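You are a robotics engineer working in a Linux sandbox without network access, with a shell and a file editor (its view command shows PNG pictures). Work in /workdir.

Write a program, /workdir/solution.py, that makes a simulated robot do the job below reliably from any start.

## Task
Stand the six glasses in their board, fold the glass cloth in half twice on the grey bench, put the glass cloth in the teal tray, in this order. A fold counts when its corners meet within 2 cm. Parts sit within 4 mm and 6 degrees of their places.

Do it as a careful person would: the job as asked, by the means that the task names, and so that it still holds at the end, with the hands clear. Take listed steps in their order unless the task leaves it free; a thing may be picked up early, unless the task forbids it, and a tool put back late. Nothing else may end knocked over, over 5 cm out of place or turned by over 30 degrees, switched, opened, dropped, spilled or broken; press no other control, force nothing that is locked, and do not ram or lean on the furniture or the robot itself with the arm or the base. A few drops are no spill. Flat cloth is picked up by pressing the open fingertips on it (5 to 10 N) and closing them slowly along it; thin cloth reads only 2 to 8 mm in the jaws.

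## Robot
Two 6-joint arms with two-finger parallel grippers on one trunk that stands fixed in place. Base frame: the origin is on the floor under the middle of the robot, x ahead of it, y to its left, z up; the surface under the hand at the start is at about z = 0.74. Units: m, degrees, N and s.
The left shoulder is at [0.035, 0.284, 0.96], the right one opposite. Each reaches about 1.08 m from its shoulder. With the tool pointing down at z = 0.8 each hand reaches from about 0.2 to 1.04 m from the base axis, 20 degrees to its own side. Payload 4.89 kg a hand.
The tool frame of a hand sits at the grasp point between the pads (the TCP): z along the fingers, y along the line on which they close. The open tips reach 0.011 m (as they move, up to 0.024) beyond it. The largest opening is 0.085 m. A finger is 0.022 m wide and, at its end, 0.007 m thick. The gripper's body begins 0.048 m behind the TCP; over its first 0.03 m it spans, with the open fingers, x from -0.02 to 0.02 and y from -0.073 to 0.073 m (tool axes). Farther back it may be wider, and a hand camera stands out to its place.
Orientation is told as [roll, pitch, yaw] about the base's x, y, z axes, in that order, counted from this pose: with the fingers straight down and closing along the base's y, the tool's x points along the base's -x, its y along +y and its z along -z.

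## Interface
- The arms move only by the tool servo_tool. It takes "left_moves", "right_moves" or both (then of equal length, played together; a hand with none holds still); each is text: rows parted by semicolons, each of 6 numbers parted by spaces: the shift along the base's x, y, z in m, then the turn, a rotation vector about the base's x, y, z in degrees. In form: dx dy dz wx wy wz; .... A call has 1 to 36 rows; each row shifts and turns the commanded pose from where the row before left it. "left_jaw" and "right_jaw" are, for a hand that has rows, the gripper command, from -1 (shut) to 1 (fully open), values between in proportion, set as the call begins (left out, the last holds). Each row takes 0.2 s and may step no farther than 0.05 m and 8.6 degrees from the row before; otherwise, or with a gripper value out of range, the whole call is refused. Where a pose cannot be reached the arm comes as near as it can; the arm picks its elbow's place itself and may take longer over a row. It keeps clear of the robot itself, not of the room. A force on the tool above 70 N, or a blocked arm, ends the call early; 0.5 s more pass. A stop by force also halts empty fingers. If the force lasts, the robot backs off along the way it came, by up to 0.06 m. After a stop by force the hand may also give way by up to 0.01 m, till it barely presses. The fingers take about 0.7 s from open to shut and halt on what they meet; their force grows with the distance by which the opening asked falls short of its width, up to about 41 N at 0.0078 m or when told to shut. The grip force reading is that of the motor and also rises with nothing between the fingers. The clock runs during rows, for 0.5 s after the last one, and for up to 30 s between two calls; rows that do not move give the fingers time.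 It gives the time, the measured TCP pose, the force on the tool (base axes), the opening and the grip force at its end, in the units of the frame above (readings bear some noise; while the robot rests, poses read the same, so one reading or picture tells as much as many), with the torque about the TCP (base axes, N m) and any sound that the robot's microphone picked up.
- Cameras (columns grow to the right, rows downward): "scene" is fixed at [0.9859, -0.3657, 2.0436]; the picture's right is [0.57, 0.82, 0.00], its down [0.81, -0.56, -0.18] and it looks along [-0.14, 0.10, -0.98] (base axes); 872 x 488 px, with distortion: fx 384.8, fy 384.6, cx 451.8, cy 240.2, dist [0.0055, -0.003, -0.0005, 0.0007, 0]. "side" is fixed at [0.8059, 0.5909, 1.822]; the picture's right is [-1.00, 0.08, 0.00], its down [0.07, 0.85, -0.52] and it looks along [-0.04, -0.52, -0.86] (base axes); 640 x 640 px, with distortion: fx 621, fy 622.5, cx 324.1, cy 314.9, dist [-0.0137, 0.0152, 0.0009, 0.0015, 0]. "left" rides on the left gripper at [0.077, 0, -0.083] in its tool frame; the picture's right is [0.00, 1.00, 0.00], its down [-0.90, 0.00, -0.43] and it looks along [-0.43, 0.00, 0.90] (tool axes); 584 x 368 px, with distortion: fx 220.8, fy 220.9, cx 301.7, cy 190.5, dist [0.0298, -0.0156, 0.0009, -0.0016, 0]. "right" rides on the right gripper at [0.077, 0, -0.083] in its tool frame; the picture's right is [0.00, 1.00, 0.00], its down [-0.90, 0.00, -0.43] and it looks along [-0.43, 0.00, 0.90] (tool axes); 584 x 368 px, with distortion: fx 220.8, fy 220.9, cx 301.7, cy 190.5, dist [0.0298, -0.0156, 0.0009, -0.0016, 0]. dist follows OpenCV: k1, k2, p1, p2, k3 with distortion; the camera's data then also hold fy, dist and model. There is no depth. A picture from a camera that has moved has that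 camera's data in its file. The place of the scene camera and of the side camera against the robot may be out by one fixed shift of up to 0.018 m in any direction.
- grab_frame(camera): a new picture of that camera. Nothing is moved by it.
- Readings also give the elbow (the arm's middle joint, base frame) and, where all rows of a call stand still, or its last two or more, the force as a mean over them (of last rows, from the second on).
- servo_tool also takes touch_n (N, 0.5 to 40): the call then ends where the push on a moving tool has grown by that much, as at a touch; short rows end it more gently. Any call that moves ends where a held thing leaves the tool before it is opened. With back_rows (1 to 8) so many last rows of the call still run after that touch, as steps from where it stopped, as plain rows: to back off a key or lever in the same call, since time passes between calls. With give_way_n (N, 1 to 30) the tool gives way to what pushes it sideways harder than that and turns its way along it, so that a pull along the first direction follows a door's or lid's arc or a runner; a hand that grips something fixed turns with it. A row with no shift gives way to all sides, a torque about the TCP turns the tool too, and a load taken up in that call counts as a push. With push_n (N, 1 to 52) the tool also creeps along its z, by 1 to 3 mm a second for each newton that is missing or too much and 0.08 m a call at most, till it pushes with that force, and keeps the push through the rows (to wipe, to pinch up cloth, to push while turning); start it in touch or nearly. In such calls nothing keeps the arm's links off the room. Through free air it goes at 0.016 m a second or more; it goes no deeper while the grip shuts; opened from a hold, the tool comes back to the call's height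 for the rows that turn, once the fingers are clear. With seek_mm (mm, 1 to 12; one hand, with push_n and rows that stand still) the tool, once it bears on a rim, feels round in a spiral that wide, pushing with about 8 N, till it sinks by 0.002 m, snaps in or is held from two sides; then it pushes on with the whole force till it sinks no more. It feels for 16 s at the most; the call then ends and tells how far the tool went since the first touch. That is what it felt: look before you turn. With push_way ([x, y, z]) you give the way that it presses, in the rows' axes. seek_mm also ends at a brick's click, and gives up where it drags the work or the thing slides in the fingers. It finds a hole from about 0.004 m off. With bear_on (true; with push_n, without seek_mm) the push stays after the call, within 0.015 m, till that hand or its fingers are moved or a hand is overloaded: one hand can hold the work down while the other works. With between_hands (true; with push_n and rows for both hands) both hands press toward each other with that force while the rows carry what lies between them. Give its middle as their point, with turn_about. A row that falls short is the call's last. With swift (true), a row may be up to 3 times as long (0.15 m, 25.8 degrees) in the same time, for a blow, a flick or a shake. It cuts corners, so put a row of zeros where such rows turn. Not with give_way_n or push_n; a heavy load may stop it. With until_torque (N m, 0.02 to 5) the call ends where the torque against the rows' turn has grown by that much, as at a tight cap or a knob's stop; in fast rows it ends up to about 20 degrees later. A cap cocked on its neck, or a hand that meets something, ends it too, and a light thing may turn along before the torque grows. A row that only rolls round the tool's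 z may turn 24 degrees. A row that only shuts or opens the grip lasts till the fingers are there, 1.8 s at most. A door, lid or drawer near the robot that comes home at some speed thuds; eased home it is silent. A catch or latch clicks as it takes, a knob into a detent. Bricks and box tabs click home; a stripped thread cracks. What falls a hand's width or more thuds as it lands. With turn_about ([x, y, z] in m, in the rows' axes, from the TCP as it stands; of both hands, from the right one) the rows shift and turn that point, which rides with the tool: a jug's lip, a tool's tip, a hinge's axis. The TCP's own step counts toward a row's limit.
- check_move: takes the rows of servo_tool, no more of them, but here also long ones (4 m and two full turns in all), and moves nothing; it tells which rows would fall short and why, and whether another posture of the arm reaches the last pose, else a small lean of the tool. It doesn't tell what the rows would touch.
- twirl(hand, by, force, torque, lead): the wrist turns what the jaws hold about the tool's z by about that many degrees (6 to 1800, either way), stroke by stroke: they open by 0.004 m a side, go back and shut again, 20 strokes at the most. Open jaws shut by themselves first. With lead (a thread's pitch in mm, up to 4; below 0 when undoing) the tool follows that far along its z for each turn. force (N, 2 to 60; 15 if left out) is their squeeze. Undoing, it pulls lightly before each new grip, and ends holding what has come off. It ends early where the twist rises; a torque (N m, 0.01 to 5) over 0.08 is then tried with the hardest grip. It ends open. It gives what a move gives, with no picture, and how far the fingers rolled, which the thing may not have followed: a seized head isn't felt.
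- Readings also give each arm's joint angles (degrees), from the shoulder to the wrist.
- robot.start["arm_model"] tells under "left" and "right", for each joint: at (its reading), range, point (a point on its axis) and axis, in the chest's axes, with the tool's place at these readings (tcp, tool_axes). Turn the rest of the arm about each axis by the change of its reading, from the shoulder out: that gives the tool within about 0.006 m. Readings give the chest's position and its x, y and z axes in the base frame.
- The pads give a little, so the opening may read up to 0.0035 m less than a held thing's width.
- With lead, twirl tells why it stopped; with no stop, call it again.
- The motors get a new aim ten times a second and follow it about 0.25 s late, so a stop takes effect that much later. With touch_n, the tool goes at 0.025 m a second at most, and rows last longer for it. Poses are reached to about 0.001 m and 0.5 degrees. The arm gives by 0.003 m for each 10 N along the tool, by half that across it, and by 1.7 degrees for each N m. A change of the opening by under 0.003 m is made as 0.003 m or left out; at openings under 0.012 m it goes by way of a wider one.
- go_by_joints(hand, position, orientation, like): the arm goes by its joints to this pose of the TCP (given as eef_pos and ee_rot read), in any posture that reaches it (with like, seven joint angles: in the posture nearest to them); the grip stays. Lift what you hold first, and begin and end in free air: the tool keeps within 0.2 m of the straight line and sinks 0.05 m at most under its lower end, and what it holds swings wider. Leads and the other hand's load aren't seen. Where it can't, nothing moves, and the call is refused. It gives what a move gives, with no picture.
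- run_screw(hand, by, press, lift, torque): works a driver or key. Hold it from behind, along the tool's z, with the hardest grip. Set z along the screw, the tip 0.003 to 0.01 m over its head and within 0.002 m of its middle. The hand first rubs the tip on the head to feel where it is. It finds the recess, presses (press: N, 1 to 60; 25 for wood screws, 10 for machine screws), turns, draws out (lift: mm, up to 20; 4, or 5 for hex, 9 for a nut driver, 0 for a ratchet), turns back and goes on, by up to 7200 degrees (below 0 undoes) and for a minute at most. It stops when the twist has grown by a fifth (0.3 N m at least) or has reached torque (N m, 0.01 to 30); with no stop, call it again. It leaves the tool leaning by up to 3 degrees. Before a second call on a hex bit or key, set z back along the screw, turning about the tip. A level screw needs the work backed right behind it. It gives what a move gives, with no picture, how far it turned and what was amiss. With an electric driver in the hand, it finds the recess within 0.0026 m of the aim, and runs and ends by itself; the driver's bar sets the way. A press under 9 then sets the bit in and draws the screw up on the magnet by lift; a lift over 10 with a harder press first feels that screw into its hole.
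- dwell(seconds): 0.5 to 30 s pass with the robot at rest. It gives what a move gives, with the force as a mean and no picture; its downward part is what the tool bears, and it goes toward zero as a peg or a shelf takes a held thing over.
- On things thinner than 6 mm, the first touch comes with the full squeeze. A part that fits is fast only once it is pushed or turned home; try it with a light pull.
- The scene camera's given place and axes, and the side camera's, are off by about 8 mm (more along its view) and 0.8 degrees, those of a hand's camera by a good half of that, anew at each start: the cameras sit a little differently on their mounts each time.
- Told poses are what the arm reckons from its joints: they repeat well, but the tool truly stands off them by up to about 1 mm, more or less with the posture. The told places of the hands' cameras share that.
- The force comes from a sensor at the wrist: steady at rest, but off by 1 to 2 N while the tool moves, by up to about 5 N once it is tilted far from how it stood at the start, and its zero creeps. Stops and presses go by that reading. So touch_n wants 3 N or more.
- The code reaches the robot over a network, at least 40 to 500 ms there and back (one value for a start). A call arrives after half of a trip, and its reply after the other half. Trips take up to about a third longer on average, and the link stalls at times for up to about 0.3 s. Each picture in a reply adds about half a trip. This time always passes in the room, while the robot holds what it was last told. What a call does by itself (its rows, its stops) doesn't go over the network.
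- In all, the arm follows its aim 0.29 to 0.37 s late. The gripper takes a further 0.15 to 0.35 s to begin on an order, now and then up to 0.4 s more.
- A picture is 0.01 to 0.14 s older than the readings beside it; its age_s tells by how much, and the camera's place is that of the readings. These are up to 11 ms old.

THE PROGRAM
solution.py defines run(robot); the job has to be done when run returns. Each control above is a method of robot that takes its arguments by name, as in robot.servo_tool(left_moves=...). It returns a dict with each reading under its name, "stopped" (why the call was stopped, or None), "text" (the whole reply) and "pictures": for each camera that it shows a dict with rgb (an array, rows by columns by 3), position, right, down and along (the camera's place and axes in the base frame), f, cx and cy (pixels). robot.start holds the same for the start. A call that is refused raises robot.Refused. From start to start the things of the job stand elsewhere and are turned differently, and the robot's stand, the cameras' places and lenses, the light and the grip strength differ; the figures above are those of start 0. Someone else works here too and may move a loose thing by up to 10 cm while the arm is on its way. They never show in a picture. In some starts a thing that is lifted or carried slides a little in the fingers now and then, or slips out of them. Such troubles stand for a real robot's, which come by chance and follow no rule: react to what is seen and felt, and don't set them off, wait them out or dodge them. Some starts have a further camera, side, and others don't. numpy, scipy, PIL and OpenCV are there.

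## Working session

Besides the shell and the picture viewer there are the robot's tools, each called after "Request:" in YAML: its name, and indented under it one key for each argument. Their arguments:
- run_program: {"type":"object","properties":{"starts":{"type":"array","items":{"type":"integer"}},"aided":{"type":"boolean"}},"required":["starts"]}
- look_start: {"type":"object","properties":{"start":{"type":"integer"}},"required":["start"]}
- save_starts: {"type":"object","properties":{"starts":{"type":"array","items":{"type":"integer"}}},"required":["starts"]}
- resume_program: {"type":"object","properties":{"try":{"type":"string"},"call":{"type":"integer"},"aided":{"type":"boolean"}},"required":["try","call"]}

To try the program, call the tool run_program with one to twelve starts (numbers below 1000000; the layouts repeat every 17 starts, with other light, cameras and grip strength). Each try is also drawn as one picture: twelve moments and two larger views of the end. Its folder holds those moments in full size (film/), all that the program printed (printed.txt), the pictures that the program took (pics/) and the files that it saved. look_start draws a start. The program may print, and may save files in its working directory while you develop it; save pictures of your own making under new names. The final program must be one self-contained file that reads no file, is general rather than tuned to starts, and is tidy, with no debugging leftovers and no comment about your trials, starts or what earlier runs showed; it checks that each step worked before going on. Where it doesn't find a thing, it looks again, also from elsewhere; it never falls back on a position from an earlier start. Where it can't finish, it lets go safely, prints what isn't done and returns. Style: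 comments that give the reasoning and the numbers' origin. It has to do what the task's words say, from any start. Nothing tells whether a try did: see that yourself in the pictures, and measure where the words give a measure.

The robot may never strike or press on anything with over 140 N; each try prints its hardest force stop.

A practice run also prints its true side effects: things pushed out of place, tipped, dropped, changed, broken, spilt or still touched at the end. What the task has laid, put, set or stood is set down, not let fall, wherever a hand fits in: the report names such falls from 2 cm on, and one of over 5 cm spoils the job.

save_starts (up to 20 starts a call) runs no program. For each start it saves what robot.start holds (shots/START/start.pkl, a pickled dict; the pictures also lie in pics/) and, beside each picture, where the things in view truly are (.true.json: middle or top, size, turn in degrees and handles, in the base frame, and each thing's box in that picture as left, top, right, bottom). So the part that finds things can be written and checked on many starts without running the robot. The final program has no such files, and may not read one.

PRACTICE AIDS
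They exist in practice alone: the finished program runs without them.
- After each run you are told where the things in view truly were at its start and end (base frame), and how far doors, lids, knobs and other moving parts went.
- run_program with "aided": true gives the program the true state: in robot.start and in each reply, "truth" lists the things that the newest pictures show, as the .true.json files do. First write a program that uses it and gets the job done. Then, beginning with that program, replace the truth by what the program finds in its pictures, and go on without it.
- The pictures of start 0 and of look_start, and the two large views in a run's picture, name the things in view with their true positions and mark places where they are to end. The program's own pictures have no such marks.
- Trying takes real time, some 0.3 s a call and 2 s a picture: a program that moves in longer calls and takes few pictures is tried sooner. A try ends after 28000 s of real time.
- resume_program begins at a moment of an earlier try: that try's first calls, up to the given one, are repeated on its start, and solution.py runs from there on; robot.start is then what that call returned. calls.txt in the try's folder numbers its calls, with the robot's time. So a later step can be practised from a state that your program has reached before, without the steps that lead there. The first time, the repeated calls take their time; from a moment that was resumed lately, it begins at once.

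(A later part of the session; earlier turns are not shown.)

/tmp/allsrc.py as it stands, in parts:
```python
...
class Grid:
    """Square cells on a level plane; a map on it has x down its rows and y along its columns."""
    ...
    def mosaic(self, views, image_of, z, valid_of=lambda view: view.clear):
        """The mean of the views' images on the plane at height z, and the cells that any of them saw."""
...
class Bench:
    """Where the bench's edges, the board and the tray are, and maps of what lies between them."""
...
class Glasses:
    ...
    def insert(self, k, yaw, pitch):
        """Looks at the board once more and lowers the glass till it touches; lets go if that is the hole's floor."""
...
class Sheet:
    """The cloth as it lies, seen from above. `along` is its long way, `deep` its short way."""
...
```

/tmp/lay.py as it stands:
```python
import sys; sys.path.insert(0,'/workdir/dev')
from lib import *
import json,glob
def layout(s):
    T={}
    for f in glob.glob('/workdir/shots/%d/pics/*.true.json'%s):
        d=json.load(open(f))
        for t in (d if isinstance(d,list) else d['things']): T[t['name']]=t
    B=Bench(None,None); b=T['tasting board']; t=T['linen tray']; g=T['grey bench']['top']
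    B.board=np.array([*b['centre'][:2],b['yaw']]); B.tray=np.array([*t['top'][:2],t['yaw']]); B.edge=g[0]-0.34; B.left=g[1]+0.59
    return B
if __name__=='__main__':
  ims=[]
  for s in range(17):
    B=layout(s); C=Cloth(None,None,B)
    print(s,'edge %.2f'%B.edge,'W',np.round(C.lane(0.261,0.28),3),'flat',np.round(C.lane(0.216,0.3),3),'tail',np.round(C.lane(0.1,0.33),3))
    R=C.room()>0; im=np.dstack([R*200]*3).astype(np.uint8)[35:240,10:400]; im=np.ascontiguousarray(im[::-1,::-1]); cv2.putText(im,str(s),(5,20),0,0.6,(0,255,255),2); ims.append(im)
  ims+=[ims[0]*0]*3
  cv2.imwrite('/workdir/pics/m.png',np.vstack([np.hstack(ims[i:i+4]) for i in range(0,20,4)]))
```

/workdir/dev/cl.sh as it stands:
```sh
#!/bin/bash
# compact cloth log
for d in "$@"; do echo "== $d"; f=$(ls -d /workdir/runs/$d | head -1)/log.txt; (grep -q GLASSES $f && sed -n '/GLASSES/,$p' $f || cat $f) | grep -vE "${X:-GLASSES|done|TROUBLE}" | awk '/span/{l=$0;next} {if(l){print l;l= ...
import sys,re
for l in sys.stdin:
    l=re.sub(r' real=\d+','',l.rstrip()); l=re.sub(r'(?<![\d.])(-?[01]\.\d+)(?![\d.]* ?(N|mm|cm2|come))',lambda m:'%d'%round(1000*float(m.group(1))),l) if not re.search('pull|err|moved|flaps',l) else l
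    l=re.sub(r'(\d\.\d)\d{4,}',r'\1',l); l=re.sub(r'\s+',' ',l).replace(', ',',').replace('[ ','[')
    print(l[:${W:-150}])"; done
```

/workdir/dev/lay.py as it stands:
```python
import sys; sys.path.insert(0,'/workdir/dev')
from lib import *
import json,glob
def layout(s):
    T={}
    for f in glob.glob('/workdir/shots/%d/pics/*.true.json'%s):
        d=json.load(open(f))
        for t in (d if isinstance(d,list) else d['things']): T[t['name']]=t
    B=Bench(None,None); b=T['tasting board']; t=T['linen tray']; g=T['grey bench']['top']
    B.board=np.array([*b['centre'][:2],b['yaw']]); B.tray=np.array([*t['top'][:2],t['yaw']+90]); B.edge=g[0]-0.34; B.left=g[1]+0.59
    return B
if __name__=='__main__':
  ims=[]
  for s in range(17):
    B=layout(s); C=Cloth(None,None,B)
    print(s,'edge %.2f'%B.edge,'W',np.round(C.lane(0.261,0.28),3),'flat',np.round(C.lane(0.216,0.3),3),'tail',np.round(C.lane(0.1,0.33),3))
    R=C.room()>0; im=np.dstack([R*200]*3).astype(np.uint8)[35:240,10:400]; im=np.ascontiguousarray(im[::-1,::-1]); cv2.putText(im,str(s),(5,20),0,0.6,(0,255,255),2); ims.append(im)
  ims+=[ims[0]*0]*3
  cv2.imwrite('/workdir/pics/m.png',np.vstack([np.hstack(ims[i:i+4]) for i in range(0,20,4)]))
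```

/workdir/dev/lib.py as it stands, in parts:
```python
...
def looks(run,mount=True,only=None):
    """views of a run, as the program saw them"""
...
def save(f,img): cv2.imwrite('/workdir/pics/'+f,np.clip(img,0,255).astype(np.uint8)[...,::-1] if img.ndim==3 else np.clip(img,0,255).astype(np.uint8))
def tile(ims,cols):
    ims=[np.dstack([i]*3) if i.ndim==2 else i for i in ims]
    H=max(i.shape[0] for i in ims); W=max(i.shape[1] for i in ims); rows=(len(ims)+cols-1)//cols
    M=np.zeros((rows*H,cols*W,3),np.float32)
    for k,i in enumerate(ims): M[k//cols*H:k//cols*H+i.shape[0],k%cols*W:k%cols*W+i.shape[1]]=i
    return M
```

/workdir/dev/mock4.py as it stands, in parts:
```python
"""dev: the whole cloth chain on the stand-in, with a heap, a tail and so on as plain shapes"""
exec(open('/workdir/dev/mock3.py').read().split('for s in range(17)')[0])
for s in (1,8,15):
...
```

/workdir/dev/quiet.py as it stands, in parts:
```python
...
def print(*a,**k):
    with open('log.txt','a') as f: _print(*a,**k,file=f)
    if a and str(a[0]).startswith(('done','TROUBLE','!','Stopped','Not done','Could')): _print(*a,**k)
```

```bash
cd /workdir; export X='GLASSES|done|pinch w|span|corner \[|tray \[|aim|flat\?|tail|taut|flaps|lane|\[\[|line err|come [0-9.]+ cm2$'; for s in 86 89 93 100 101; do W=130 bash dev/cl.sh 064_start$s | head -24; done
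```

```text
== 064_start86
[141 t=262] found gaps [2 -10 35]@[875 -319] [69 -69 1]@[648 -280 ] open 230 top 799
[215 t=418] drawn gaps [-1 -4 4]@[451 471] [3 -6 11]@[451 41] open 490 top 763
[220 t=426] found gaps [-2 -3 6]@[451 470 ] [3 -6 11]@[451 41] open 500 top 756
 oversize [-16. -16. -13. -12. -10. -8. -6. -4. -4.] [4. 3. 6. 3. 3. 3. 3. 1. -0. -6. -3. 1. 1. 3. -2.]
!mishap there is no room to take the crease
[229 t=437] found gaps [-2 -3 6]@[451 470 ] [3 -6 11]@[451 41] open 500 top 756
 oversize [-16. -16. -16. -12. -10. -8. -7. -5. -4.] [6. 4. 4. 3. 3. 3. 3. 1. -0. -6. -4. 1. 2. 3. -2.]
 pin ['6.3 N -1400','6.4 N -1200']
 retaken ['5.1 mm 4.2 N','2.0 mm 3.9 N']
[239 t=451] retaken gaps [-2 -4 4]@[448 469] [2 -5 11]@[451 39] open 480 top 760
[245 t=464] drawn gaps [0 -4 3]@[453 476] [12 -8 10]@[446 45] open 490 top 765
[250 t=473] found gaps [1 -3 5]@[452 473] [12 -8 10]@[445 46] open 500 top 753
 oversize [-8. -8. -10. -8. -8. -7. -4. -3. -4.] [-2. 4. 3. 3. 3. 3. 1. 3. 1. 1. -0. -0. -0. -2. -9.]
[256 t=485] under gaps [0 -2 5]@[455 471] [12 -8 10]@[445 46] open 500 top 754
 end 2.7 mm,overhang 24 [521 434 757]
[259 t=489] shut gaps [-2 1 16]@[470 468] [12 -8 10]@[445 46] open 490 top 781
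[261 t=495] over x[-2 1 7 -6] y[24 -10 -12 -4] z[20 7 -7 -18] 3D 47 2D 37 at [450 50 760] open 250 top 783
[266 t=508] found x[1 1 5 -6] y[0 -3 -2 6] z[11 1 -3 -11] 3D 24 2D 14 at [451 40 752] open 260 top 764
 oversize [6. 4. 5. 8. 4. 4. 4. 1. 4.] [-0. 3. 4. 5. 4. 4. 3. 4. 4. 4. 5. 4. 4. 8. 9.]
 pin ['6.8 N -2.9']
 retaken ['4.1 mm 0.9 N']
[276 t=524] retaken x[-1 2 6 -7] y[-1 -3 -1 6] z[6 3 -1 -9] 3D 18 2D 14 at [450 40 750] open 240 top 766
[282 t=543] drawn x[1 -1 1 -1] y[4 -2 -2 -1] z[3 2 -1 -6] 3D 10 2D 5 at [461 -82 746] open 250 top 765
== 064_start89
[410 t=778] drawn gaps [-15 0 0]@[553 136] [0 2 5]@[551 568] open 470 top 762
[415 t=786] found gaps [-16 0 3]@[550 135] [0 2 5]@[552 566] open 500 top 760
 oversize [-12. -10. -5. -7. -7. -8. -5. -5. -7.] [3. -0. -0. 3. 3. 3. 3. 1. -0. 1. -0. -0. -2. -3. -5.]
[421 t=798] under gaps [-16 0 3]@[550 135] [-1 2 6]@[552 565] open 500 top 760
 end 2.3 mm,overhang 21 [625 534 757]
[424 t=802] shut gaps [-16 0 3]@[550 135] [-1 -2 13]@[558 561] open 490 top 773
[426 t=809] over x[-5 11 -6 -1] y[-8 -8 8 6] z[-1 0 7 -5] 3D 24 2D 23 at [555 142 750 ] open 250 top 774
[431 t=822] found x[-6 11 -4 -1] y[-8 -8 9 6] z[1 1 4 -4] 3D 23 2D 23 at [555 142 748] open 250 top 762
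 oversize [-2. -4. 4. 2. 2. 2. 4. 2. 5.] [4. 6. 6. 7. 7. 6. 4. 4. 4. 4. 3. 3. 3. 4. 7.]
 pin ['7.1 N -3.2']
 retaken ['4.4 mm 1.0 N']
[441 t=838] retaken x[-5 10 -3 -1] y[-8 -8 9 6] z[1 1 4 -4] 3D 22 2D 22 at [554 139 748] open 250 top 763
[447 t=857] drawn x[-12 -14 14 13] y[1 -7 1 3] z[4 -1 5 -6] 3D 30 2D 29 at [565 16 750 ] open 260 top 765
[452 t=868] found x[-13 -15 14 13] y[1 -7 1 3] z[4 -1 5 -6] 3D 31 2D 30 at [566 16 750 ] open 270 top 759
 oversize [10. 8. 13. 13. 10. 11. 13. 12. 13.] [3. 5. 4. 4. 3. 3. 3. 1. 3. 3. 3. 1. 1. 1. 3.]
 pin ['5.7 N -3.3']
 retaken ['4.4 mm 2.0 N']
[462 t=885] retaken x[-12 -14 13 13] y[2 -7 2 4] z[4 -1 5 -6] 3D 30 2D 30 at [562 17 750 ] open 260 top 762
[468 t=900] drawn x[-13 -15 15 13] y[0 -5 3 3] z[5 -2 3 -7] 3D 32 2D 32 at [562 14 751] open 270 top 765
[473 t=912] found x[-13 -15 15 13] y[0 -5 3 3] z[5 -2 3 -7] 3D 32 2D 32 at [562 14 751] open 280 top 758
 oversize [10. 11. 14. 13. 13. 13. 14. 14. 13.] [3. 4. 3. 3. 4. 3. 3. 3. 3. 3. 3. 1. 3. 3. 3.]
Stopped: out of dev time
== 064_start93
[251 t=520] drawn gaps [-2 1 6]@[600 573] [0 -4 3]@[598 144] open 490 top 770
[256 t=529] found gaps [-2 3 6]@[600 570] [0 -4 3]@[597 144] open 500 top 752
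 oversize [-10. -10. -11. -8. -8. -10. -7. -5. -5.] [6. 4. 4. 3. 1. 1. -0. 1. 3. 3. 4. 3. 4. 5. -5.]
[262 t=542] under gaps [-2 1 4]@[602 572] [0 -4 3]@[597 144] open 500 top 752
 end 12.4 mm,overhang 22 [667 536 757]
[265 t=546] shut gaps [-4 -1 5]@[609 571] [0 -4 3]@[597 144] open 490 top 777
[267 t=553] over x[6 1 -4 -4] y[2 -2 -3 2] z[16 3 -7 -10] 3D 28 2D 11 at [601 142 752] open 250 top 784
[272 t=567] found x[5 1 -2 -2] y[0 -1 -1 3] z[8 -1 -3 -5] 3D 15 2D 8 at [599 141 746] open 250 top 756
 oversize [-5. -5. -2. -2. -2. -0. -2. -1. 1.] [1. -0. 3. 3. 1. 1. 1. 1. 3. 1. 1. 3. 1. 1. 5.]
 pin ['6.7 N -3.1']
 retaken ['6.5 mm 1.8 N']
[282 t=585] retaken x[5 0 -3 -2] y[2 -1 -2 2] z[9 -1 -3 -5] 3D 16 2D 9 at [599 142 746] open 240 top 759
[288 t=604] drawn x[15 14 -16 -14] y[2 4 0 -7] z[9 0 -3 -5] 3D 33 2D 31 at [609 12 746] open 270 top 766
[293 t=618] found x[15 14 -16 -13] y[2 4 0 -7] z[9 0 -3 -5] 3D 33 2D 31 at [610 12 746] open 270 top 756
 oversize [12. 12. 13. 13. 12. 12. 14. 14. 14.] [7. 8. 7. 7. 9. 8. 7. 7. 6. 6. 6. 4. 5. 3. 4.]
 pin ['5.9 N -3.2']
 retaken ['5.9 mm 1.4 N']
[303 t=636] retaken x[14 13 -16 -13] y[2 5 0 -5] z[9 0 -3 -5] 3D 32 2D 30 at [604 11 746] open 270 top 763
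[309 t=652] drawn x[16 15 -16 -16] y[1 4 3 -8] z[9 -1 -3 -4] 3D 36 2D 33 at [610 22 745] open 260 top 761
[314 t=665] found x[16 15 -16 -16] y[1 4 3 -8] z[9 -1 -3 -4] 3D 36 2D 33 at [610 22 745] open 270 top 755
 oversize [13. 13. 14. 14. 14. 15. 14. 14. 14.] [4. 6. 6. 7. 6. 6. 7. 6. 6. 6. 6. 4. 4. 4. 4.]
[334 t=719] found gaps [-18 36 0]@[675 -155] [-16 37 0]@[1088 -201] open 430 top 774
[410 t=893] drawn gaps [2 -4 0]@[597 144] [-11 -2 1]@[597 572] open 470 top 771
== 064_start100
[220 t=473] drawn gaps [-2 1 1]@[601 671] [-1 -2 2]@[600 241] open 480 top 769
[225 t=482] found gaps [-1 1 1]@[602 668] [-1 -2 2]@[599 241] open 500 top 749
 oversize [-7. -5. -12. -4. -3. 5. -4. -5. -5.] [6. 4. 1. 3. 3. 3. 3. 2. 1. 1. 1. 1. 1. 1. -5.]
[231 t=497] under gaps [0 2 1]@[602 668] [-1 -2 2]@[599 241] open 500 top 751
 end 10.4 mm,overhang 24 [670 635 757]
[234 t=502] shut gaps [-2 2 1]@[611 667] [-1 -2 2]@[599 241] open 480 top 785
[236 t=509] over x[6 1 -5 -4] y[5 -2 -3 -1] z[22 9 -14 -16] 3D 40 2D 13 at [602 242 757] open 250 top 785
[241 t=523] found x[6 1 -3 -2] y[0 -1 -1 1] z[4 3 -3 -5] 3D 12 2D 9 at [601 239 746] open 260 top 759
 oversize [-4. -4. -1. -2. -2. -4. -2. -2. -2.] [1. 1. 1. 1. 3. 1. 1. 1. 3. 4. 4. 4. 4. 6. 7.]
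 pin ['6.5 N -2.4']
 retaken ['6.5 mm 4.9 N']
[251 t=542] retaken x[5 0 -4 -2] y[2 -1 -2 1] z[3 3 -3 -5] 3D 11 2D 9 at [601 236 746] open 250 top 761
[257 t=562] drawn x[13 11 -12 -14] y[-1 3 1 -2] z[4 2 -3 -4] 3D 28 2D 27 at [614 62 745] open 260 top 764
[262 t=576] found x[13 12 -12 -13] y[-1 3 1 -2] z[4 2 -3 -4] 3D 27 2D 26 at [616 62 745] open 260 top 758
 oversize [8. 8. 10. 8. 8. 10. 10. 11. 10.] [4. 4. 4. 3. 4. 6. 4. 4. 4. 5. 3. 3. 3. 3. 1.]
 pin ['6.2 N -2.5']
 retaken ['6.0 mm 1.4 N']
[272 t=596] retaken x[13 12 -11 -13] y[-2 3 1 -2] z[4 1 -3 -4] 3D 27 2D 26 at [612 63 744] open 250 top 761
[278 t=612] drawn x[15 14 -14 -14] y[1 5 -1 -4] z[3 2 -3 -4] 3D 30 2D 29 at [611 56 744] open 270 top 764
[283 t=626] found x[15 14 -14 -14] y[1 5 -1 -4] z[3 2 -3 -4] 3D 30 2D 29 at [611 56 744] open 280 top 756
 oversize [10. 11. 13. 11. 11. 13. 13. 13. 14.] [7. 9. 9. 7. 7. 7. 6. 7. 6. 6. 6. 5. 4. 4. 3.]
!mishap the hands do not hold the corners that they should
[322 t=712] found gaps [24 19 1]@[777 -27] [-4 -101 2]@[707 269] open 340 top 782
== 064_start101
[242 t=510] drawn gaps [1 6 4]@[549 473] [-2 10 2]@[550 44] open 490 top 765
[247 t=519] found gaps [1 6 4]@[549 472] [-2 10 2]@[550 44] open 500 top 752
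 oversize [-13. -13. -12. -10. 5. 7. -1. -1. -1.] [1. 3. 3. 1. 1. 3. -0. 1. 1. 1. 1. 3. 4. 7. -7.]
[253 t=532] under gaps [2 7 4]@[551 473] [-2 10 2]@[550 44] open 490 top 752
 end 2.5 mm,overhang 29 [619 434 757]
[256 t=537] shut gaps [0 3 8]@[555 471] [-2 10 2]@[550 44] open 490 top 776
[258 t=544] over gaps [4 0 11]@[554 43] [75 60 13]@[627 94] open 250 top 783
[263 t=558] found gaps [2 2 10]@[551 45] [73 57 6]@[625 91] open 250 top 765
 oversize [-2. -1. 1. 1. 2. 1. 1. 1. 4.] [3. 1. 3. 3. 3. 3. 4. 5. 4. 4. 5. 6. 5. 6. 6.]
 pin ['6.9 N -2.8']
 retaken ['6.5 mm 1.4 N']
[273 t=577] retaken gaps [3 2 9]@[551 47] [73 58 5]@[625 94] open 250 top 764
[279 t=598] drawn x[11 17 -9 -19] y[-1 1 7 -6] z[5 7 -7 -4] 3D 39 2D 38 at [564 -104 748] open 270 top 772
[284 t=610] found x[11 17 -9 -19] y[-1 1 7 -6] z[5 7 -7 -4] 3D 38 2D 37 at [565 -104 748] open 280 top 760
 oversize [14. 12. 14. 14. 14. 15. 15. 15. 13.] [9. 9. 9. 8. 9. 7. 9. 7. 7. 6. 6. 4. 5. 3. 3.]
 pin ['6.1 N -3.1']
 retaken ['6.5 mm 4.8 N']
[294 t=630] retaken x[11 17 -9 -19] y[-1 1 7 -6] z[5 7 -7 -4] 3D 38 2D 37 at [565 -104 748] open 270 top 763
[300 t=646] drawn x[14 20 -17 -16] y[-3 -2 3 1] z[5 5 -6 -3] 3D 39 2D 37 at [570 -108 747] open 260 top 773
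[305 t=660] found x[13 19 -16 -16] y[-3 -2 3 1] z[5 5 -6 -3] 3D 38 2D 36 at [570 -108 747] open 280 top 758
 oversize [14. 14. 14. 14. 14. 14. 15. 13. 14.] [3. 7. 7. 6. 6. 6. 6. 6. 6. 6. 4. 3. 3. 1. 1.]
Stopped: out of dev time
```

```bash
cd /workdir; ls -d runs/05[4-9]* runs/06[0-2]*; export X='GLASSES|done|pinch w|span|corner \[|tray \[|aim|flat\?|tail|taut|flaps|lane|line err|come [0-9.]+ cm2$|oversize|under'; for r in runs/06[0-2]*; do W=110 bash dev/cl.sh $(basename $r) | head -24; done
```

```text
runs/054_start0
runs/055_start0
runs/056_start75
runs/057_start75
runs/058_start75
runs/059_start75
runs/060_start75
runs/061_start75
runs/062_start75
== 060_start75
[5 t=457] found gaps [0 -1 2]@[491 -199] [0 0 3]@[493 238] open 510 top 750
 pin [(np.float64(6.6),np.float64(-2.8)),(np.float64(6.5),np.float64(-2.4))]
 retaken [(2.5,np.float64(4.2)),(6.1,np.float64(4.3))]
[15 t=471] retaken gaps [0 -1 2]@[489 -196] [5 2 3]@[495 241] open 490 top 755
[17 t=474] hung gaps [-9 2 0]@[561 -192] [-57 -14 32]@[494 226] open 150 top 919
[21 t=484] drawn gaps [2 6 2]@[412 -212] [17 3 2]@[503 214] open 500 top 765
STRIP 23
[26 t=492] found gaps [2 5 2]@[412 -212] [17 3 3]@[502 214] open 510 top 761
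ends [482 -229] [551 199] -9.4
[31 t=500] beside gaps [2 5 2]@[412 -212] [17 3 3]@[502 214] open 510 top 761
[35 t=504] raised gaps [0 -4 1]@[416 -205] [17 3 3]@[502 214] open 500 top 769
[37 t=508] slid gaps [0 4 4]@[473 -218] [16 5 3]@[492 209] open 490 top 776
 end 2.9 mm
[39 t=510] shut gaps [2 -4 2]@[474 -206] [16 5 3]@[492 209] open 490 top 782
[41 t=514] apex gaps [3 -2 5]@[506 -9] [16 5 3]@[492 209] open 300 top 939
[43 t=518] over gaps [4 2 6]@[538 189] [17 5 3]@[492 222] open 270 top 794
[48 t=526] found x[28 30 -37 -20] y[-8 -8 6 11] z[3 5 -5 -3] 3D 69 2D 68 at [512 212 746] open 280 top 786
PACKET 48
== 061_start75
[5 t=457] found gaps [0 -1 2]@[491 -199] [0 0 3]@[493 238] open 510 top 750
 pin [(np.float64(6.2),np.float64(-2.7)),(np.float64(6.8),np.float64(-2.6))]
 retaken [(6.5,np.float64(3.5)),(4.7,np.float64(2.8))]
[15 t=471] retaken gaps [0 -2 2]@[488 -193] [10 2 3]@[500 240] open 470 top 757
[17 t=474] hung gaps [-9 1 0]@[556 -193] [-6 -13 13]@[533 228] open 130 top 919
[21 t=484] drawn gaps [1 5 2]@[449 196] [23 5 4]@[471 630 ] open 500 top 763
STRIP 23
[26 t=493] found gaps [0 5 2]@[449 196] [23 6 3]@[470 627] open 510 top 757
ends [523 191] [517 627] 481
[31 t=502] beside gaps [0 5 2]@[449 196] [23 6 3]@[470 627] open 510 top 757
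[35 t=511] raised gaps [0 5 2]@[449 196] [20 4 11]@[472 627] open 510 top 759
 end 3.6 mm,overhang 37 [517 589 757]
[37 t=513] shut gaps [0 5 2]@[449 196] [14 -7 8]@[481 607] open 490 top 771
[39 t=517] apex gaps [0 5 2]@[449 196] [0 -22 20]@[481 418] open 300 top 921
[41 t=520] down gaps [0 5 2]@[449 196] [2 29 5]@[479 301] open 280 top 843
[43 t=523] over x[-16 -16 10 20] y[-16 -20 26 11] z[-18 -20 28 10] 3D 71 2D 53 at [464 210 761] open 260 top 7
[48 t=536] found x[-11 -11 -1 21] y[-2 -6 6 3] z[-11 -13 13 12] 3D 42 2D 33 at [460 196 754] open 260 top 781
PACKET 48
== 062_start75
[5 t=457] found gaps [0 -1 2]@[491 -199] [0 0 3]@[493 238] open 510 top 750
 pin [(np.float64(6.2),np.float64(-2.7)),(np.float64(6.8),np.float64(-2.6))]
 retaken [(6.5,np.float64(3.5)),(4.7,np.float64(2.8))]
[15 t=471] retaken gaps [0 -2 2]@[488 -193] [10 2 3]@[500 240] open 470 top 757
[17 t=474] hung gaps [-13 1 1]@[488 -192] [-6 -11 13]@[471 229] open 140 top 919
[22 t=486] drawn gaps [1 5 2]@[448 197] [22 5 4]@[471 631] open 500 top 766
STRIP 24
[27 t=494] found gaps [0 5 2]@[448 197] [22 5 2]@[470 627] open 510 top 760
ends [523 191] [511 628] 259
[32 t=504] beside gaps [0 5 2]@[448 197] [22 5 2]@[470 627] open 510 top 760
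[36 t=508] raised gaps [0 5 2]@[448 197] [13 -3 18]@[470 621] open 500 top 765
 end 3.2 mm,overhang 38 [511 590 757]
[38 t=510] shut gaps [0 5 2]@[448 197] [15 -7 16]@[480 608] open 500 top 777
[40 t=514] apex gaps [0 5 2]@[448 197] [22 -11 6]@[485 418] open 290 top 937
[42 t=518] down gaps [0 5 2]@[448 197] [23 -9 3]@[487 301] open 280 top 852
[44 t=521] over x[-15 -15 4 26] y[-14 -19 20 12] z[-17 -19 18 16] 3D 62 2D 51 at [463 211 760 ] open 260 top 7
[49 t=533] found x[-11 -11 3 18] y[10 5 -5 -11] z[-4 -6 7 2] 3D 36 2D 36 at [458 187 747] open 270 top 765
PACKET 49
 pin [(np.float64(5.9),np.float64(-4.1))]
 retaken [(4.7,np.float64(600))]
[59 t=549] retaken x[-11 -11 2 19] y[10 6 -5 -11] z[-4 -6 7 2] 3D 37 2D 36 at [459 186 747] open 250 top 769
[61 t=553] hung x[-3 5 -11 10] y[8 26 -21 -13] z[-2 -3 7 -1] 3D 51 2D 50 at [465 206 774] open 60 top 991
[66 t=568] drawn x[-1 -1 2 -1] y[-2 -2 13 -8] z[-1 -3 2 4] 3D 21 2D 21 at [464 14 744] open 260 top 766
```

```bash
cd /workdir; sed -n 272,300p runs/064_start93/calls.txt | cut -c1-170; ls runs/064_start93/pics | grep png | sed -n 75,100p | tr '\n' ' '
```

```text
272 566.8 s grab_frame
273 571.5 s servo_tool
274 574.6 s servo_tool
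275 574.8 s grab_frame
276 576.5 s servo_tool
277 577.7 s servo_tool
278 579.4 s servo_tool
279 581.4 s servo_tool
280 582.7 s servo_tool
281 584.6 s servo_tool
282 584.8 s grab_frame
283 588.8 s servo_tool
284 592.8 s servo_tool
285 596.5 s servo_tool
286 600.0 s servo_tool
287 604.1 s servo_tool
288 604.3 s grab_frame
289 607.0 s servo_tool
290 609.5 s servo_tool
291 613.8 s servo_tool
292 617.6 s servo_tool
293 617.8 s grab_frame
294 621.7 s servo_tool
295 626.2 s servo_tool
296 626.4 s grab_frame
297 628.1 s servo_tool
298 629.4 s servo_tool
299 631.1 s servo_tool
300 633.1 s servo_tool
256_right.png 267_scene.png 271_scene.png 275_left.png 276_right.png 278_left.png 279_right.png 290_scene.png 294_left.png 295_right.png 298_left.png 301_left.png 304_left.png 307_left.png 312_right.png 315_left.png 323_right.png 329_scene.png 334_right.png 337_left.png 345_right.png 351_scene.png 356_right.png 359_right.png 368_scene.png 370_left.png 
```

```bash
cd /workdir; cat > dev/pp.py <<'E'
"""pp.py run n n n ... : the hand pictures of these calls"""
import sys; sys.path.insert(0,'/workdir/dev')
from lib import *
run=sys.argv[1]; ns=[int(a) for a in sys.argv[2:]]
V=looks(run,only=ns); ims=[]
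for v in V:
    im=np.ascontiguousarray(np.clip(255*(v.rgb/np.percentile(v.rgb,98))**0.8,0,255).astype(np.uint8)); cv2.putText(im,'%s %d %s'%(run[-2:],v.n,v.hand),(5,20),0,0.6,(255,255,0),2); ims.append(im); print(v.n,v.file[-14:],v.tool.round(3))
save('a.png',tile(ims,3 if len(ims)>4 else 2))
E
python3 dev/pp.py 064_start93 255 256 272 275 293 296
```

```text
255 s/294_left.png [ 0.737  0.518  0.925 -9.9   -0.1    0.009]
256 /295_right.png [ 0.714  0.174  0.93  -3.109  6.993  0.01 ]
272 /312_right.png [ 0.702  0.219  0.929 -1.956  8.409 -0.347]
275 s/315_left.png [ 0.664  0.356  0.807 -0.081 -8.402  0.815]
293 /334_right.png [ 0.787 -0.051  0.96  -9.9   -0.201  0.017]
296 s/337_left.png [  0.828  -0.04    0.809  -7.566 -16.263 -87.096]
```

View /workdir/pics/a.png

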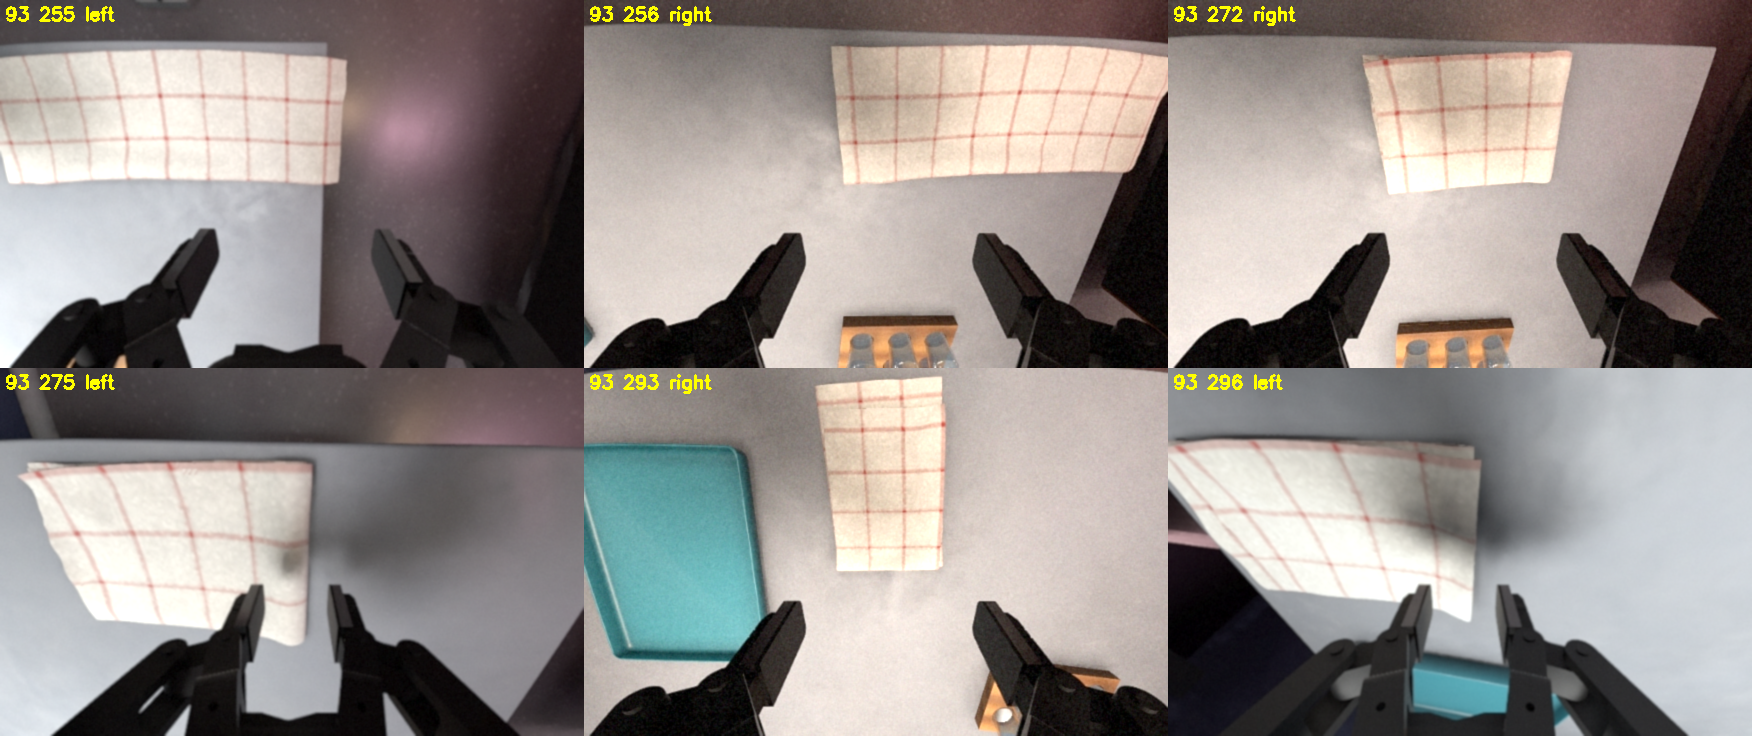

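```bash
cd /workdir; tail -12 runs/064_start94/log.txt | cut -c1-220; sed -n 343,362p runs/064_start94/calls.txt | cut -c1-170; tail -25 runs/064_start94/printed.txt | cut -c1-250; grep -h "slipped" runs/0[56]*/log.txt | wc -l; grep -l "slipped" runs/0[56]*/log.txt
```

```text
[337 t=685 real=1744] drawn [[0.462, -0.021, 0.732], [0.55, 0.013, 0.743], [0.484, 0.032, 0.741], [0.449, -0.131, 0.701]] open 0.3 top 0.765 
[342 t=696 real=1766] found [[0.462, -0.021, 0.732], [0.55, 0.013, 0.743], [0.484, 0.032, 0.741], [0.449, -0.131, 0.701]] open 0.31 top 0.764 
  oversize [-83. -38.   2.  18.  28.  26.  29.  32.  32.] [ 40.  34.  26.  22.  16.  10.   6.   1.  -5.  -8. -14. -18. -23. -26. -31.]
  flat? crooked 0.059 depth 0.000..0.201 width [0.    0.    0.    0.    0.183 0.23  0.251 0.252 0.258]
  corner [ 0.7081 -0.0056] -3
  moved? gone 0.3 come 0.0 cm2
  pinch w35 ['3.2']
!mishap the cloth slipped from the fingers
Stopped: the cloth was not found on the bench
   [381] ['left hand out of reach, approached as far as the arm can: row 4 (row 4: joint 3 at its end (1 is at the shoulder); short by 0.007 m and 0.0 ']
Not done: fold the cloth twice and lay it in the tray; see that the glasses still stand in the board
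done 382 757.2
343 698.2 s servo_tool
344 700.3 s servo_tool
345 700.5 s grab_frame
346 702.3 s servo_tool
347 703.5 s servo_tool
348 705.2 s servo_tool
349 711.1 s servo_tool
350 718.2 s servo_tool
351 720.6 s servo_tool
352 720.9 s grab_frame
353 721.2 s grab_frame
354 724.0 s servo_tool
355 724.2 s grab_frame
356 724.5 s grab_frame
357 727.4 s servo_tool
358 727.6 s grab_frame
359 728.0 s grab_frame
360 731.0 s servo_tool
361 731.2 s grab_frame
362 731.5 s grab_frame
!mishap there is no room to take the crease
!mishap there is no room to take the crease
!mishap the cloth slipped from the fingers
Stopped: the cloth was not found on the bench
Not done: fold the cloth twice and lay it in the tray; see that the glasses still stand in the board
done 382 757.2
8
runs/050_start51/log.txt
runs/050_start57/log.txt
runs/050_start59/log.txt
runs/050_start61/log.txt
runs/051_start68/log.txt
runs/051_start69/log.txt
runs/051_start73/log.txt
runs/064_start94/log.txt
```

View /workdir/runs/064_start94/film.png

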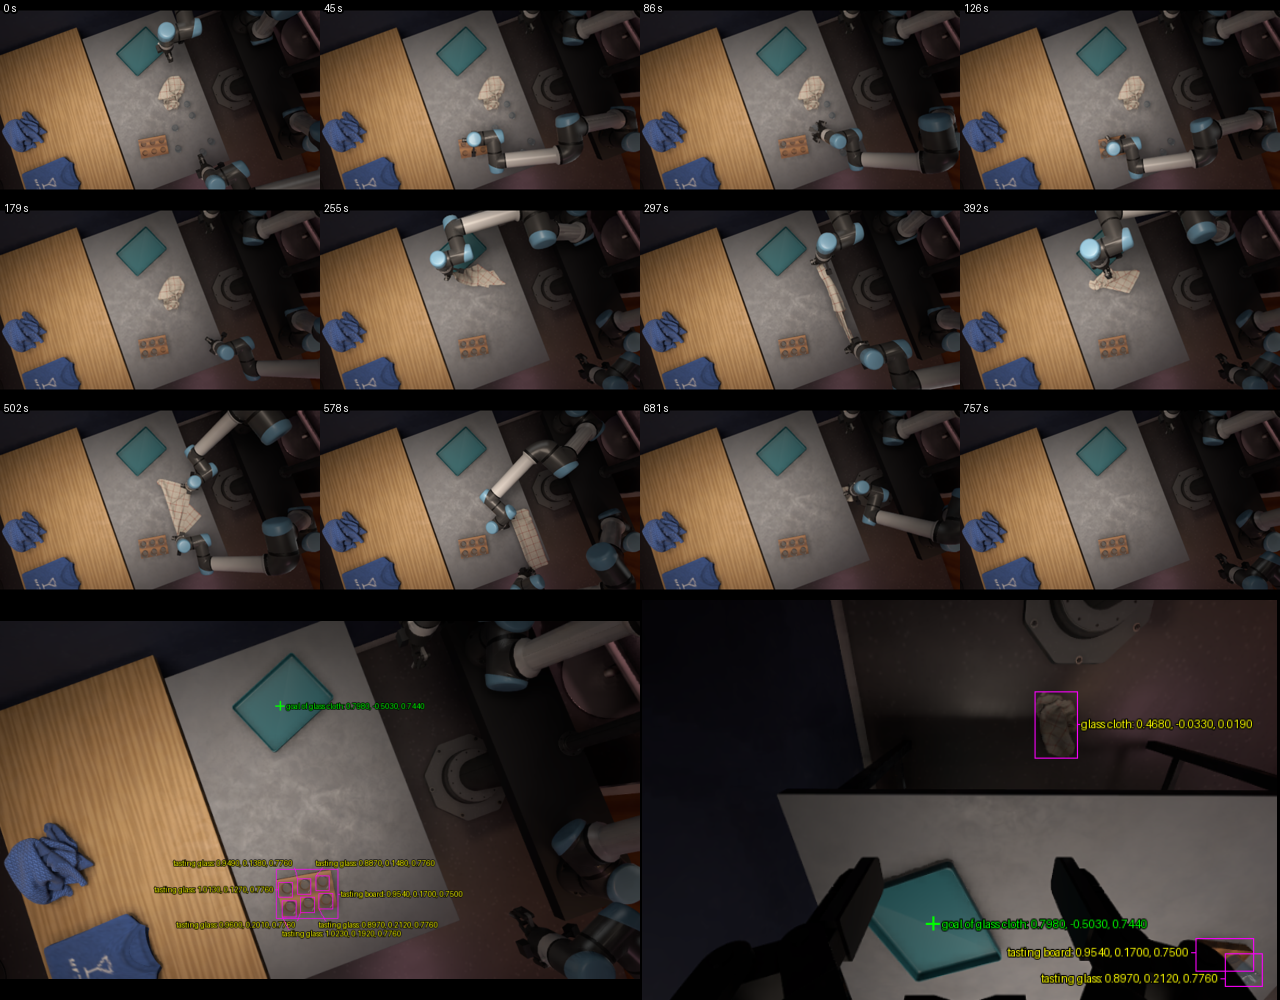

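```bash
cd /workdir; for r in runs/05[23]*; do echo "== $r"; grep -E "retaken|laid|3D" $r/log.txt | sed -E 's/ real=[0-9]+//; s/np.float64//g; s/ +/ /g; s/open.*top/top/; s/at \[.*\]//' | grep -B1 -A3 -E "retaken \[\(" | grep -E "3D|retaken \[" | cut -c1-100 | tail -7; done 2>/dev/null | head -90
```

```text
== runs/052_start0
== runs/053_start75
[282 t=523] hung x[ 9 3 -3 -10] y[-2 2 4 -2] z[ 0 -2 -2 5] 3D 20 2D 19  top 0.986 
[286 t=534] drawn x[ 4 -2 -1 -3] y[-2 3 -1 1] z[-2 -2 0 4] 3D 10 2D 8  top 0.76 
[291 t=546] found x[ 4 -1 0 -2] y[-2 3 -1 1] z[-2 -2 0 4] 3D 9 2D 7  top 0.755 
 retaken [(4.7, (-0.1))]
[304 t=565] retaken x[ 4 -1 0 -2] y[-2 3 -1 1] z[-2 -2 0 4] 3D 9 2D 7  top 0.759 
[307 t=576] laid x[ 3 0 -1 -1] y[-4 2 0 1] z[-3 -2 -1 4] 3D 9 2D 7  top 0.766 
[312 t=584] found x[ 3 0 -1 -1] y[-4 2 0 1] z[-3 -2 -1 4] 3D 9 2D 7  top 0.759 
== runs/053_start76
 retaken [(3.1, (0.4)), (0.0, (1.5))]
[343 t=742] retaken x[-4 4 2 -2] y[ 0 -4 0 4] z[ 1 1 -1 0] 3D 10 2D 10  top 0.758 
[354 t=762] found x[-4 4 2 -2] y[ 0 -4 0 4] z[ 1 1 -1 0] 3D 10 2D 10  top 0.754 
 retaken [(3.9, (0.2)), (0.0, (1.6))]
[365 t=779] retaken x[-4 4 2 -2] y[ 0 -3 0 4] z[ 1 1 -1 0] 3D 9 2D 9  top 0.758 
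[376 t=800] found x[-4 4 2 -2] y[ 0 -3 0 4] z[ 1 1 -1 0] 3D 9 2D 9  top 0.754 
[389 t=821] found x[-4 4 2 -2] y[ 0 -3 0 4] z[ 1 1 -1 0] 3D 9 2D 9  top 0.754 
== runs/053_start77
[255 t=490] found x[ 9 -3 -4 -3] y[-14 0 5 8] z[ 0 -2 -1 2] 3D 25 2D 25  top 0.763 
 retaken [(2.1, (1.8)), (2.1, (-0.6))]
[266 t=505] retaken x[ 9 -3 -4 -3] y[-14 1 5 8] z[ 1 -2 -1 2] 3D 25 2D 25  top 0.764 
[502 t=984] hung x[-13 -9 19 4] y[ 12 -8 6 -10] z[ 3 12 -20 6] 3D 45 2D 33  top 0.988 
[507 t=999] drawn x[ -1 13 -17 5] y[-14 -21 29 6] z[ 3 -1 -1 -1] 3D 58 2D 58  top 0.765 
== runs/053_start78
[427 t=849] found x[10 -4 -5 0] y[-3 14 -6 -6] z[-1 1 -1 1] 3D 21 2D 21  top 0.761 
 retaken [(3.0, (1.7))]
[440 t=869] retaken x[10 -4 -4 0] y[-3 13 -6 -5] z[-1 1 -1 1] 3D 21 2D 21  top 0.764 
[443 t=881] laid x[-1 -8 -4 13] y[ 2 8 -6 -5] z[-1 2 0 0] 3D 25 2D 25  top 0.782 
[448 t=890] found x[-1 -8 -4 12] y[ 2 8 -6 -5] z[-1 2 0 0] 3D 24 2D 24  top 0.767 
== runs/053_start79
[286 t=584] found x[ 5 0 -2 -2] y[-6 5 -1 1] z[-5 -3 2 5] 3D 14 2D 12  top 0.761 
 retaken [(4.3, (0.7))]
[299 t=604] retaken x[ 5 0 -3 -2] y[-6 5 -1 1] z[-5 -3 2 5] 3D 14 2D 12  top 0.766 
[302 t=616] laid x[ 2 1 -3 0] y[-5 5 1 0] z[-5 -4 4 6] 3D 12 2D 10  top 0.772 
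[307 t=626] found x[ 2 0 -3 0] y[-5 5 1 0] z[-5 -4 3 6] 3D 12 2D 10  top 0.768 
== runs/053_start80
== runs/053_start81
== runs/053_start82
== runs/053_start83
== runs/053_start84
== runs/053_start85
== runs/053_start87
```

```bash
cd /workdir; awk '/def take_crease/,/return forward/' old/src_v5/60_cloth.py; grep -n "def retake" -A45 old/src_v5/60_cloth.py | head -70
```

```text
    def take_crease(self, sheet, marks, pitch=0.0):
        """Takes folded cloth by its far edge, at marks along that; gives the way in which that edge faces.

        One fingertip pins the layers, so that they cannot slide, while the other scoops the crease up against it.
        """
        arms = self.arms
        forward = max((sheet.deep, sheet.along, -sheet.along), key=lambda way: way[0])
        middle, thickness = sheet.centre(), LAYER * 2 ** self.folds

        def pose_for(hand, opening):
            edge = sheet.sides(forward, marks[hand] + np.linspace(-0.01, 0.01, 5), middle)[1].mean()
            pin = middle + marks[hand] * across(forward) + (edge - 0.026) * forward
            yaw = bearing(forward) - 90 * SIDE[hand]
            # Rolled by a degree for each millimetre of cloth, the scooping finger skims the bench.
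            lean = pitch * heading(yaw) - 900 * thickness * forward
            p = arms.linkage[hand].eased(at(pin, TOP + thickness - 0.001 + 0.00016 * pitch),
                                         (0.0, -SIDE[hand] * opening / 2, tip_reach(opening)), yaw, lean, 10)
            if p is None or not self.is_clear(p, opening):
                raise Mishap("there is no room to take the crease")
            return p

        steps = [(opening, {h: pose_for(h, opening) for h in marks}) for opening in (0.038, 0.026, 0.014, 0.0)]
        opening, poses = steps[0]
        arms.park([h for h in HANDS if h not in marks])
        arms.travel({h: raised(p, 0.04) for h, p in poses.items()}, {h: opening for h in marks})
        self.check_unmoved(sheet, [self.eyes.look(h) for h in marks])
        arms.go({h: raised(p, 0.01) for h, p in poses.items()}, speed=0.1)
        arms.go(poses, ramp=0, touch_n=10)
        print("  pin", [round(arms.force(h)[2], 1) for h in marks])  # DEV
        for opening, poses in steps[1:]:
            arms.go(poses, opening={h: opening for h in marks}, ramp=0, wait=1 if opening else 4)
        self.holding = list(marks)
        print("  retaken", [(round(1000 * arms.width(h), 1), round(arms.force(h)[2], 1)) for h in marks])  # DEV
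        self.dev("retaken", "right")  # DEV
        if not all(self.holds(h) for h in marks):
            self.let_go(0.0)
            raise Mishap("the crease was missed")
        return forward
```

```bash
cd /workdir; cat > dev/pm.py <<'E'
"""pm.py run:n[:k] ... : top views round the cloth, colour and red tint"""
import sys; sys.path.insert(0,'/workdir/dev')
from v2 import *
ims=[]
for a in sys.argv[1:]:
    r,n,*k=a.split(':'); k=int(k[0]) if k else 1
    s=int(r.split('start')[1]); V=looks(r,only=range(int(n)-k+1,int(n)+1)); L=lay.layout(s%17)
    B=Bench(None,None); B.board,B.tray,B.edge,B.left=L.board,L.tray,L.edge,L.left
    S=Sheet(B,V,np.mean([v.tool[:2] for v in V],0),0.003 if k>1 else 0.007)
    g=Grid(S.middle-(0.12,0.24 if k>1 else 0.14),S.middle+(0.12,0.24 if k>1 else 0.14),0.001)
    im=np.dstack([g.mosaic(V,lambda v:v.rgb[...,c],S.z)[0] for c in range(3)]); im*=220/np.percentile(im,90)
    red=g.mosaic(V,lambda v:v.red,S.z)[0]
    im=np.ascontiguousarray(np.clip(np.vstack([im,np.dstack([red*900]*3)]),0,255).astype(np.uint8)); cv2.putText(im,a[9:],(5,20),0,0.6,(255,255,0),2); ims.append(im)
save('a.png',np.hstack(ims))
E
python3 dev/pm.py 064_start88:258 064_start101:263 064_start93:272 064_start86:266 064_start94:287:2
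```

```text
(no output)
```

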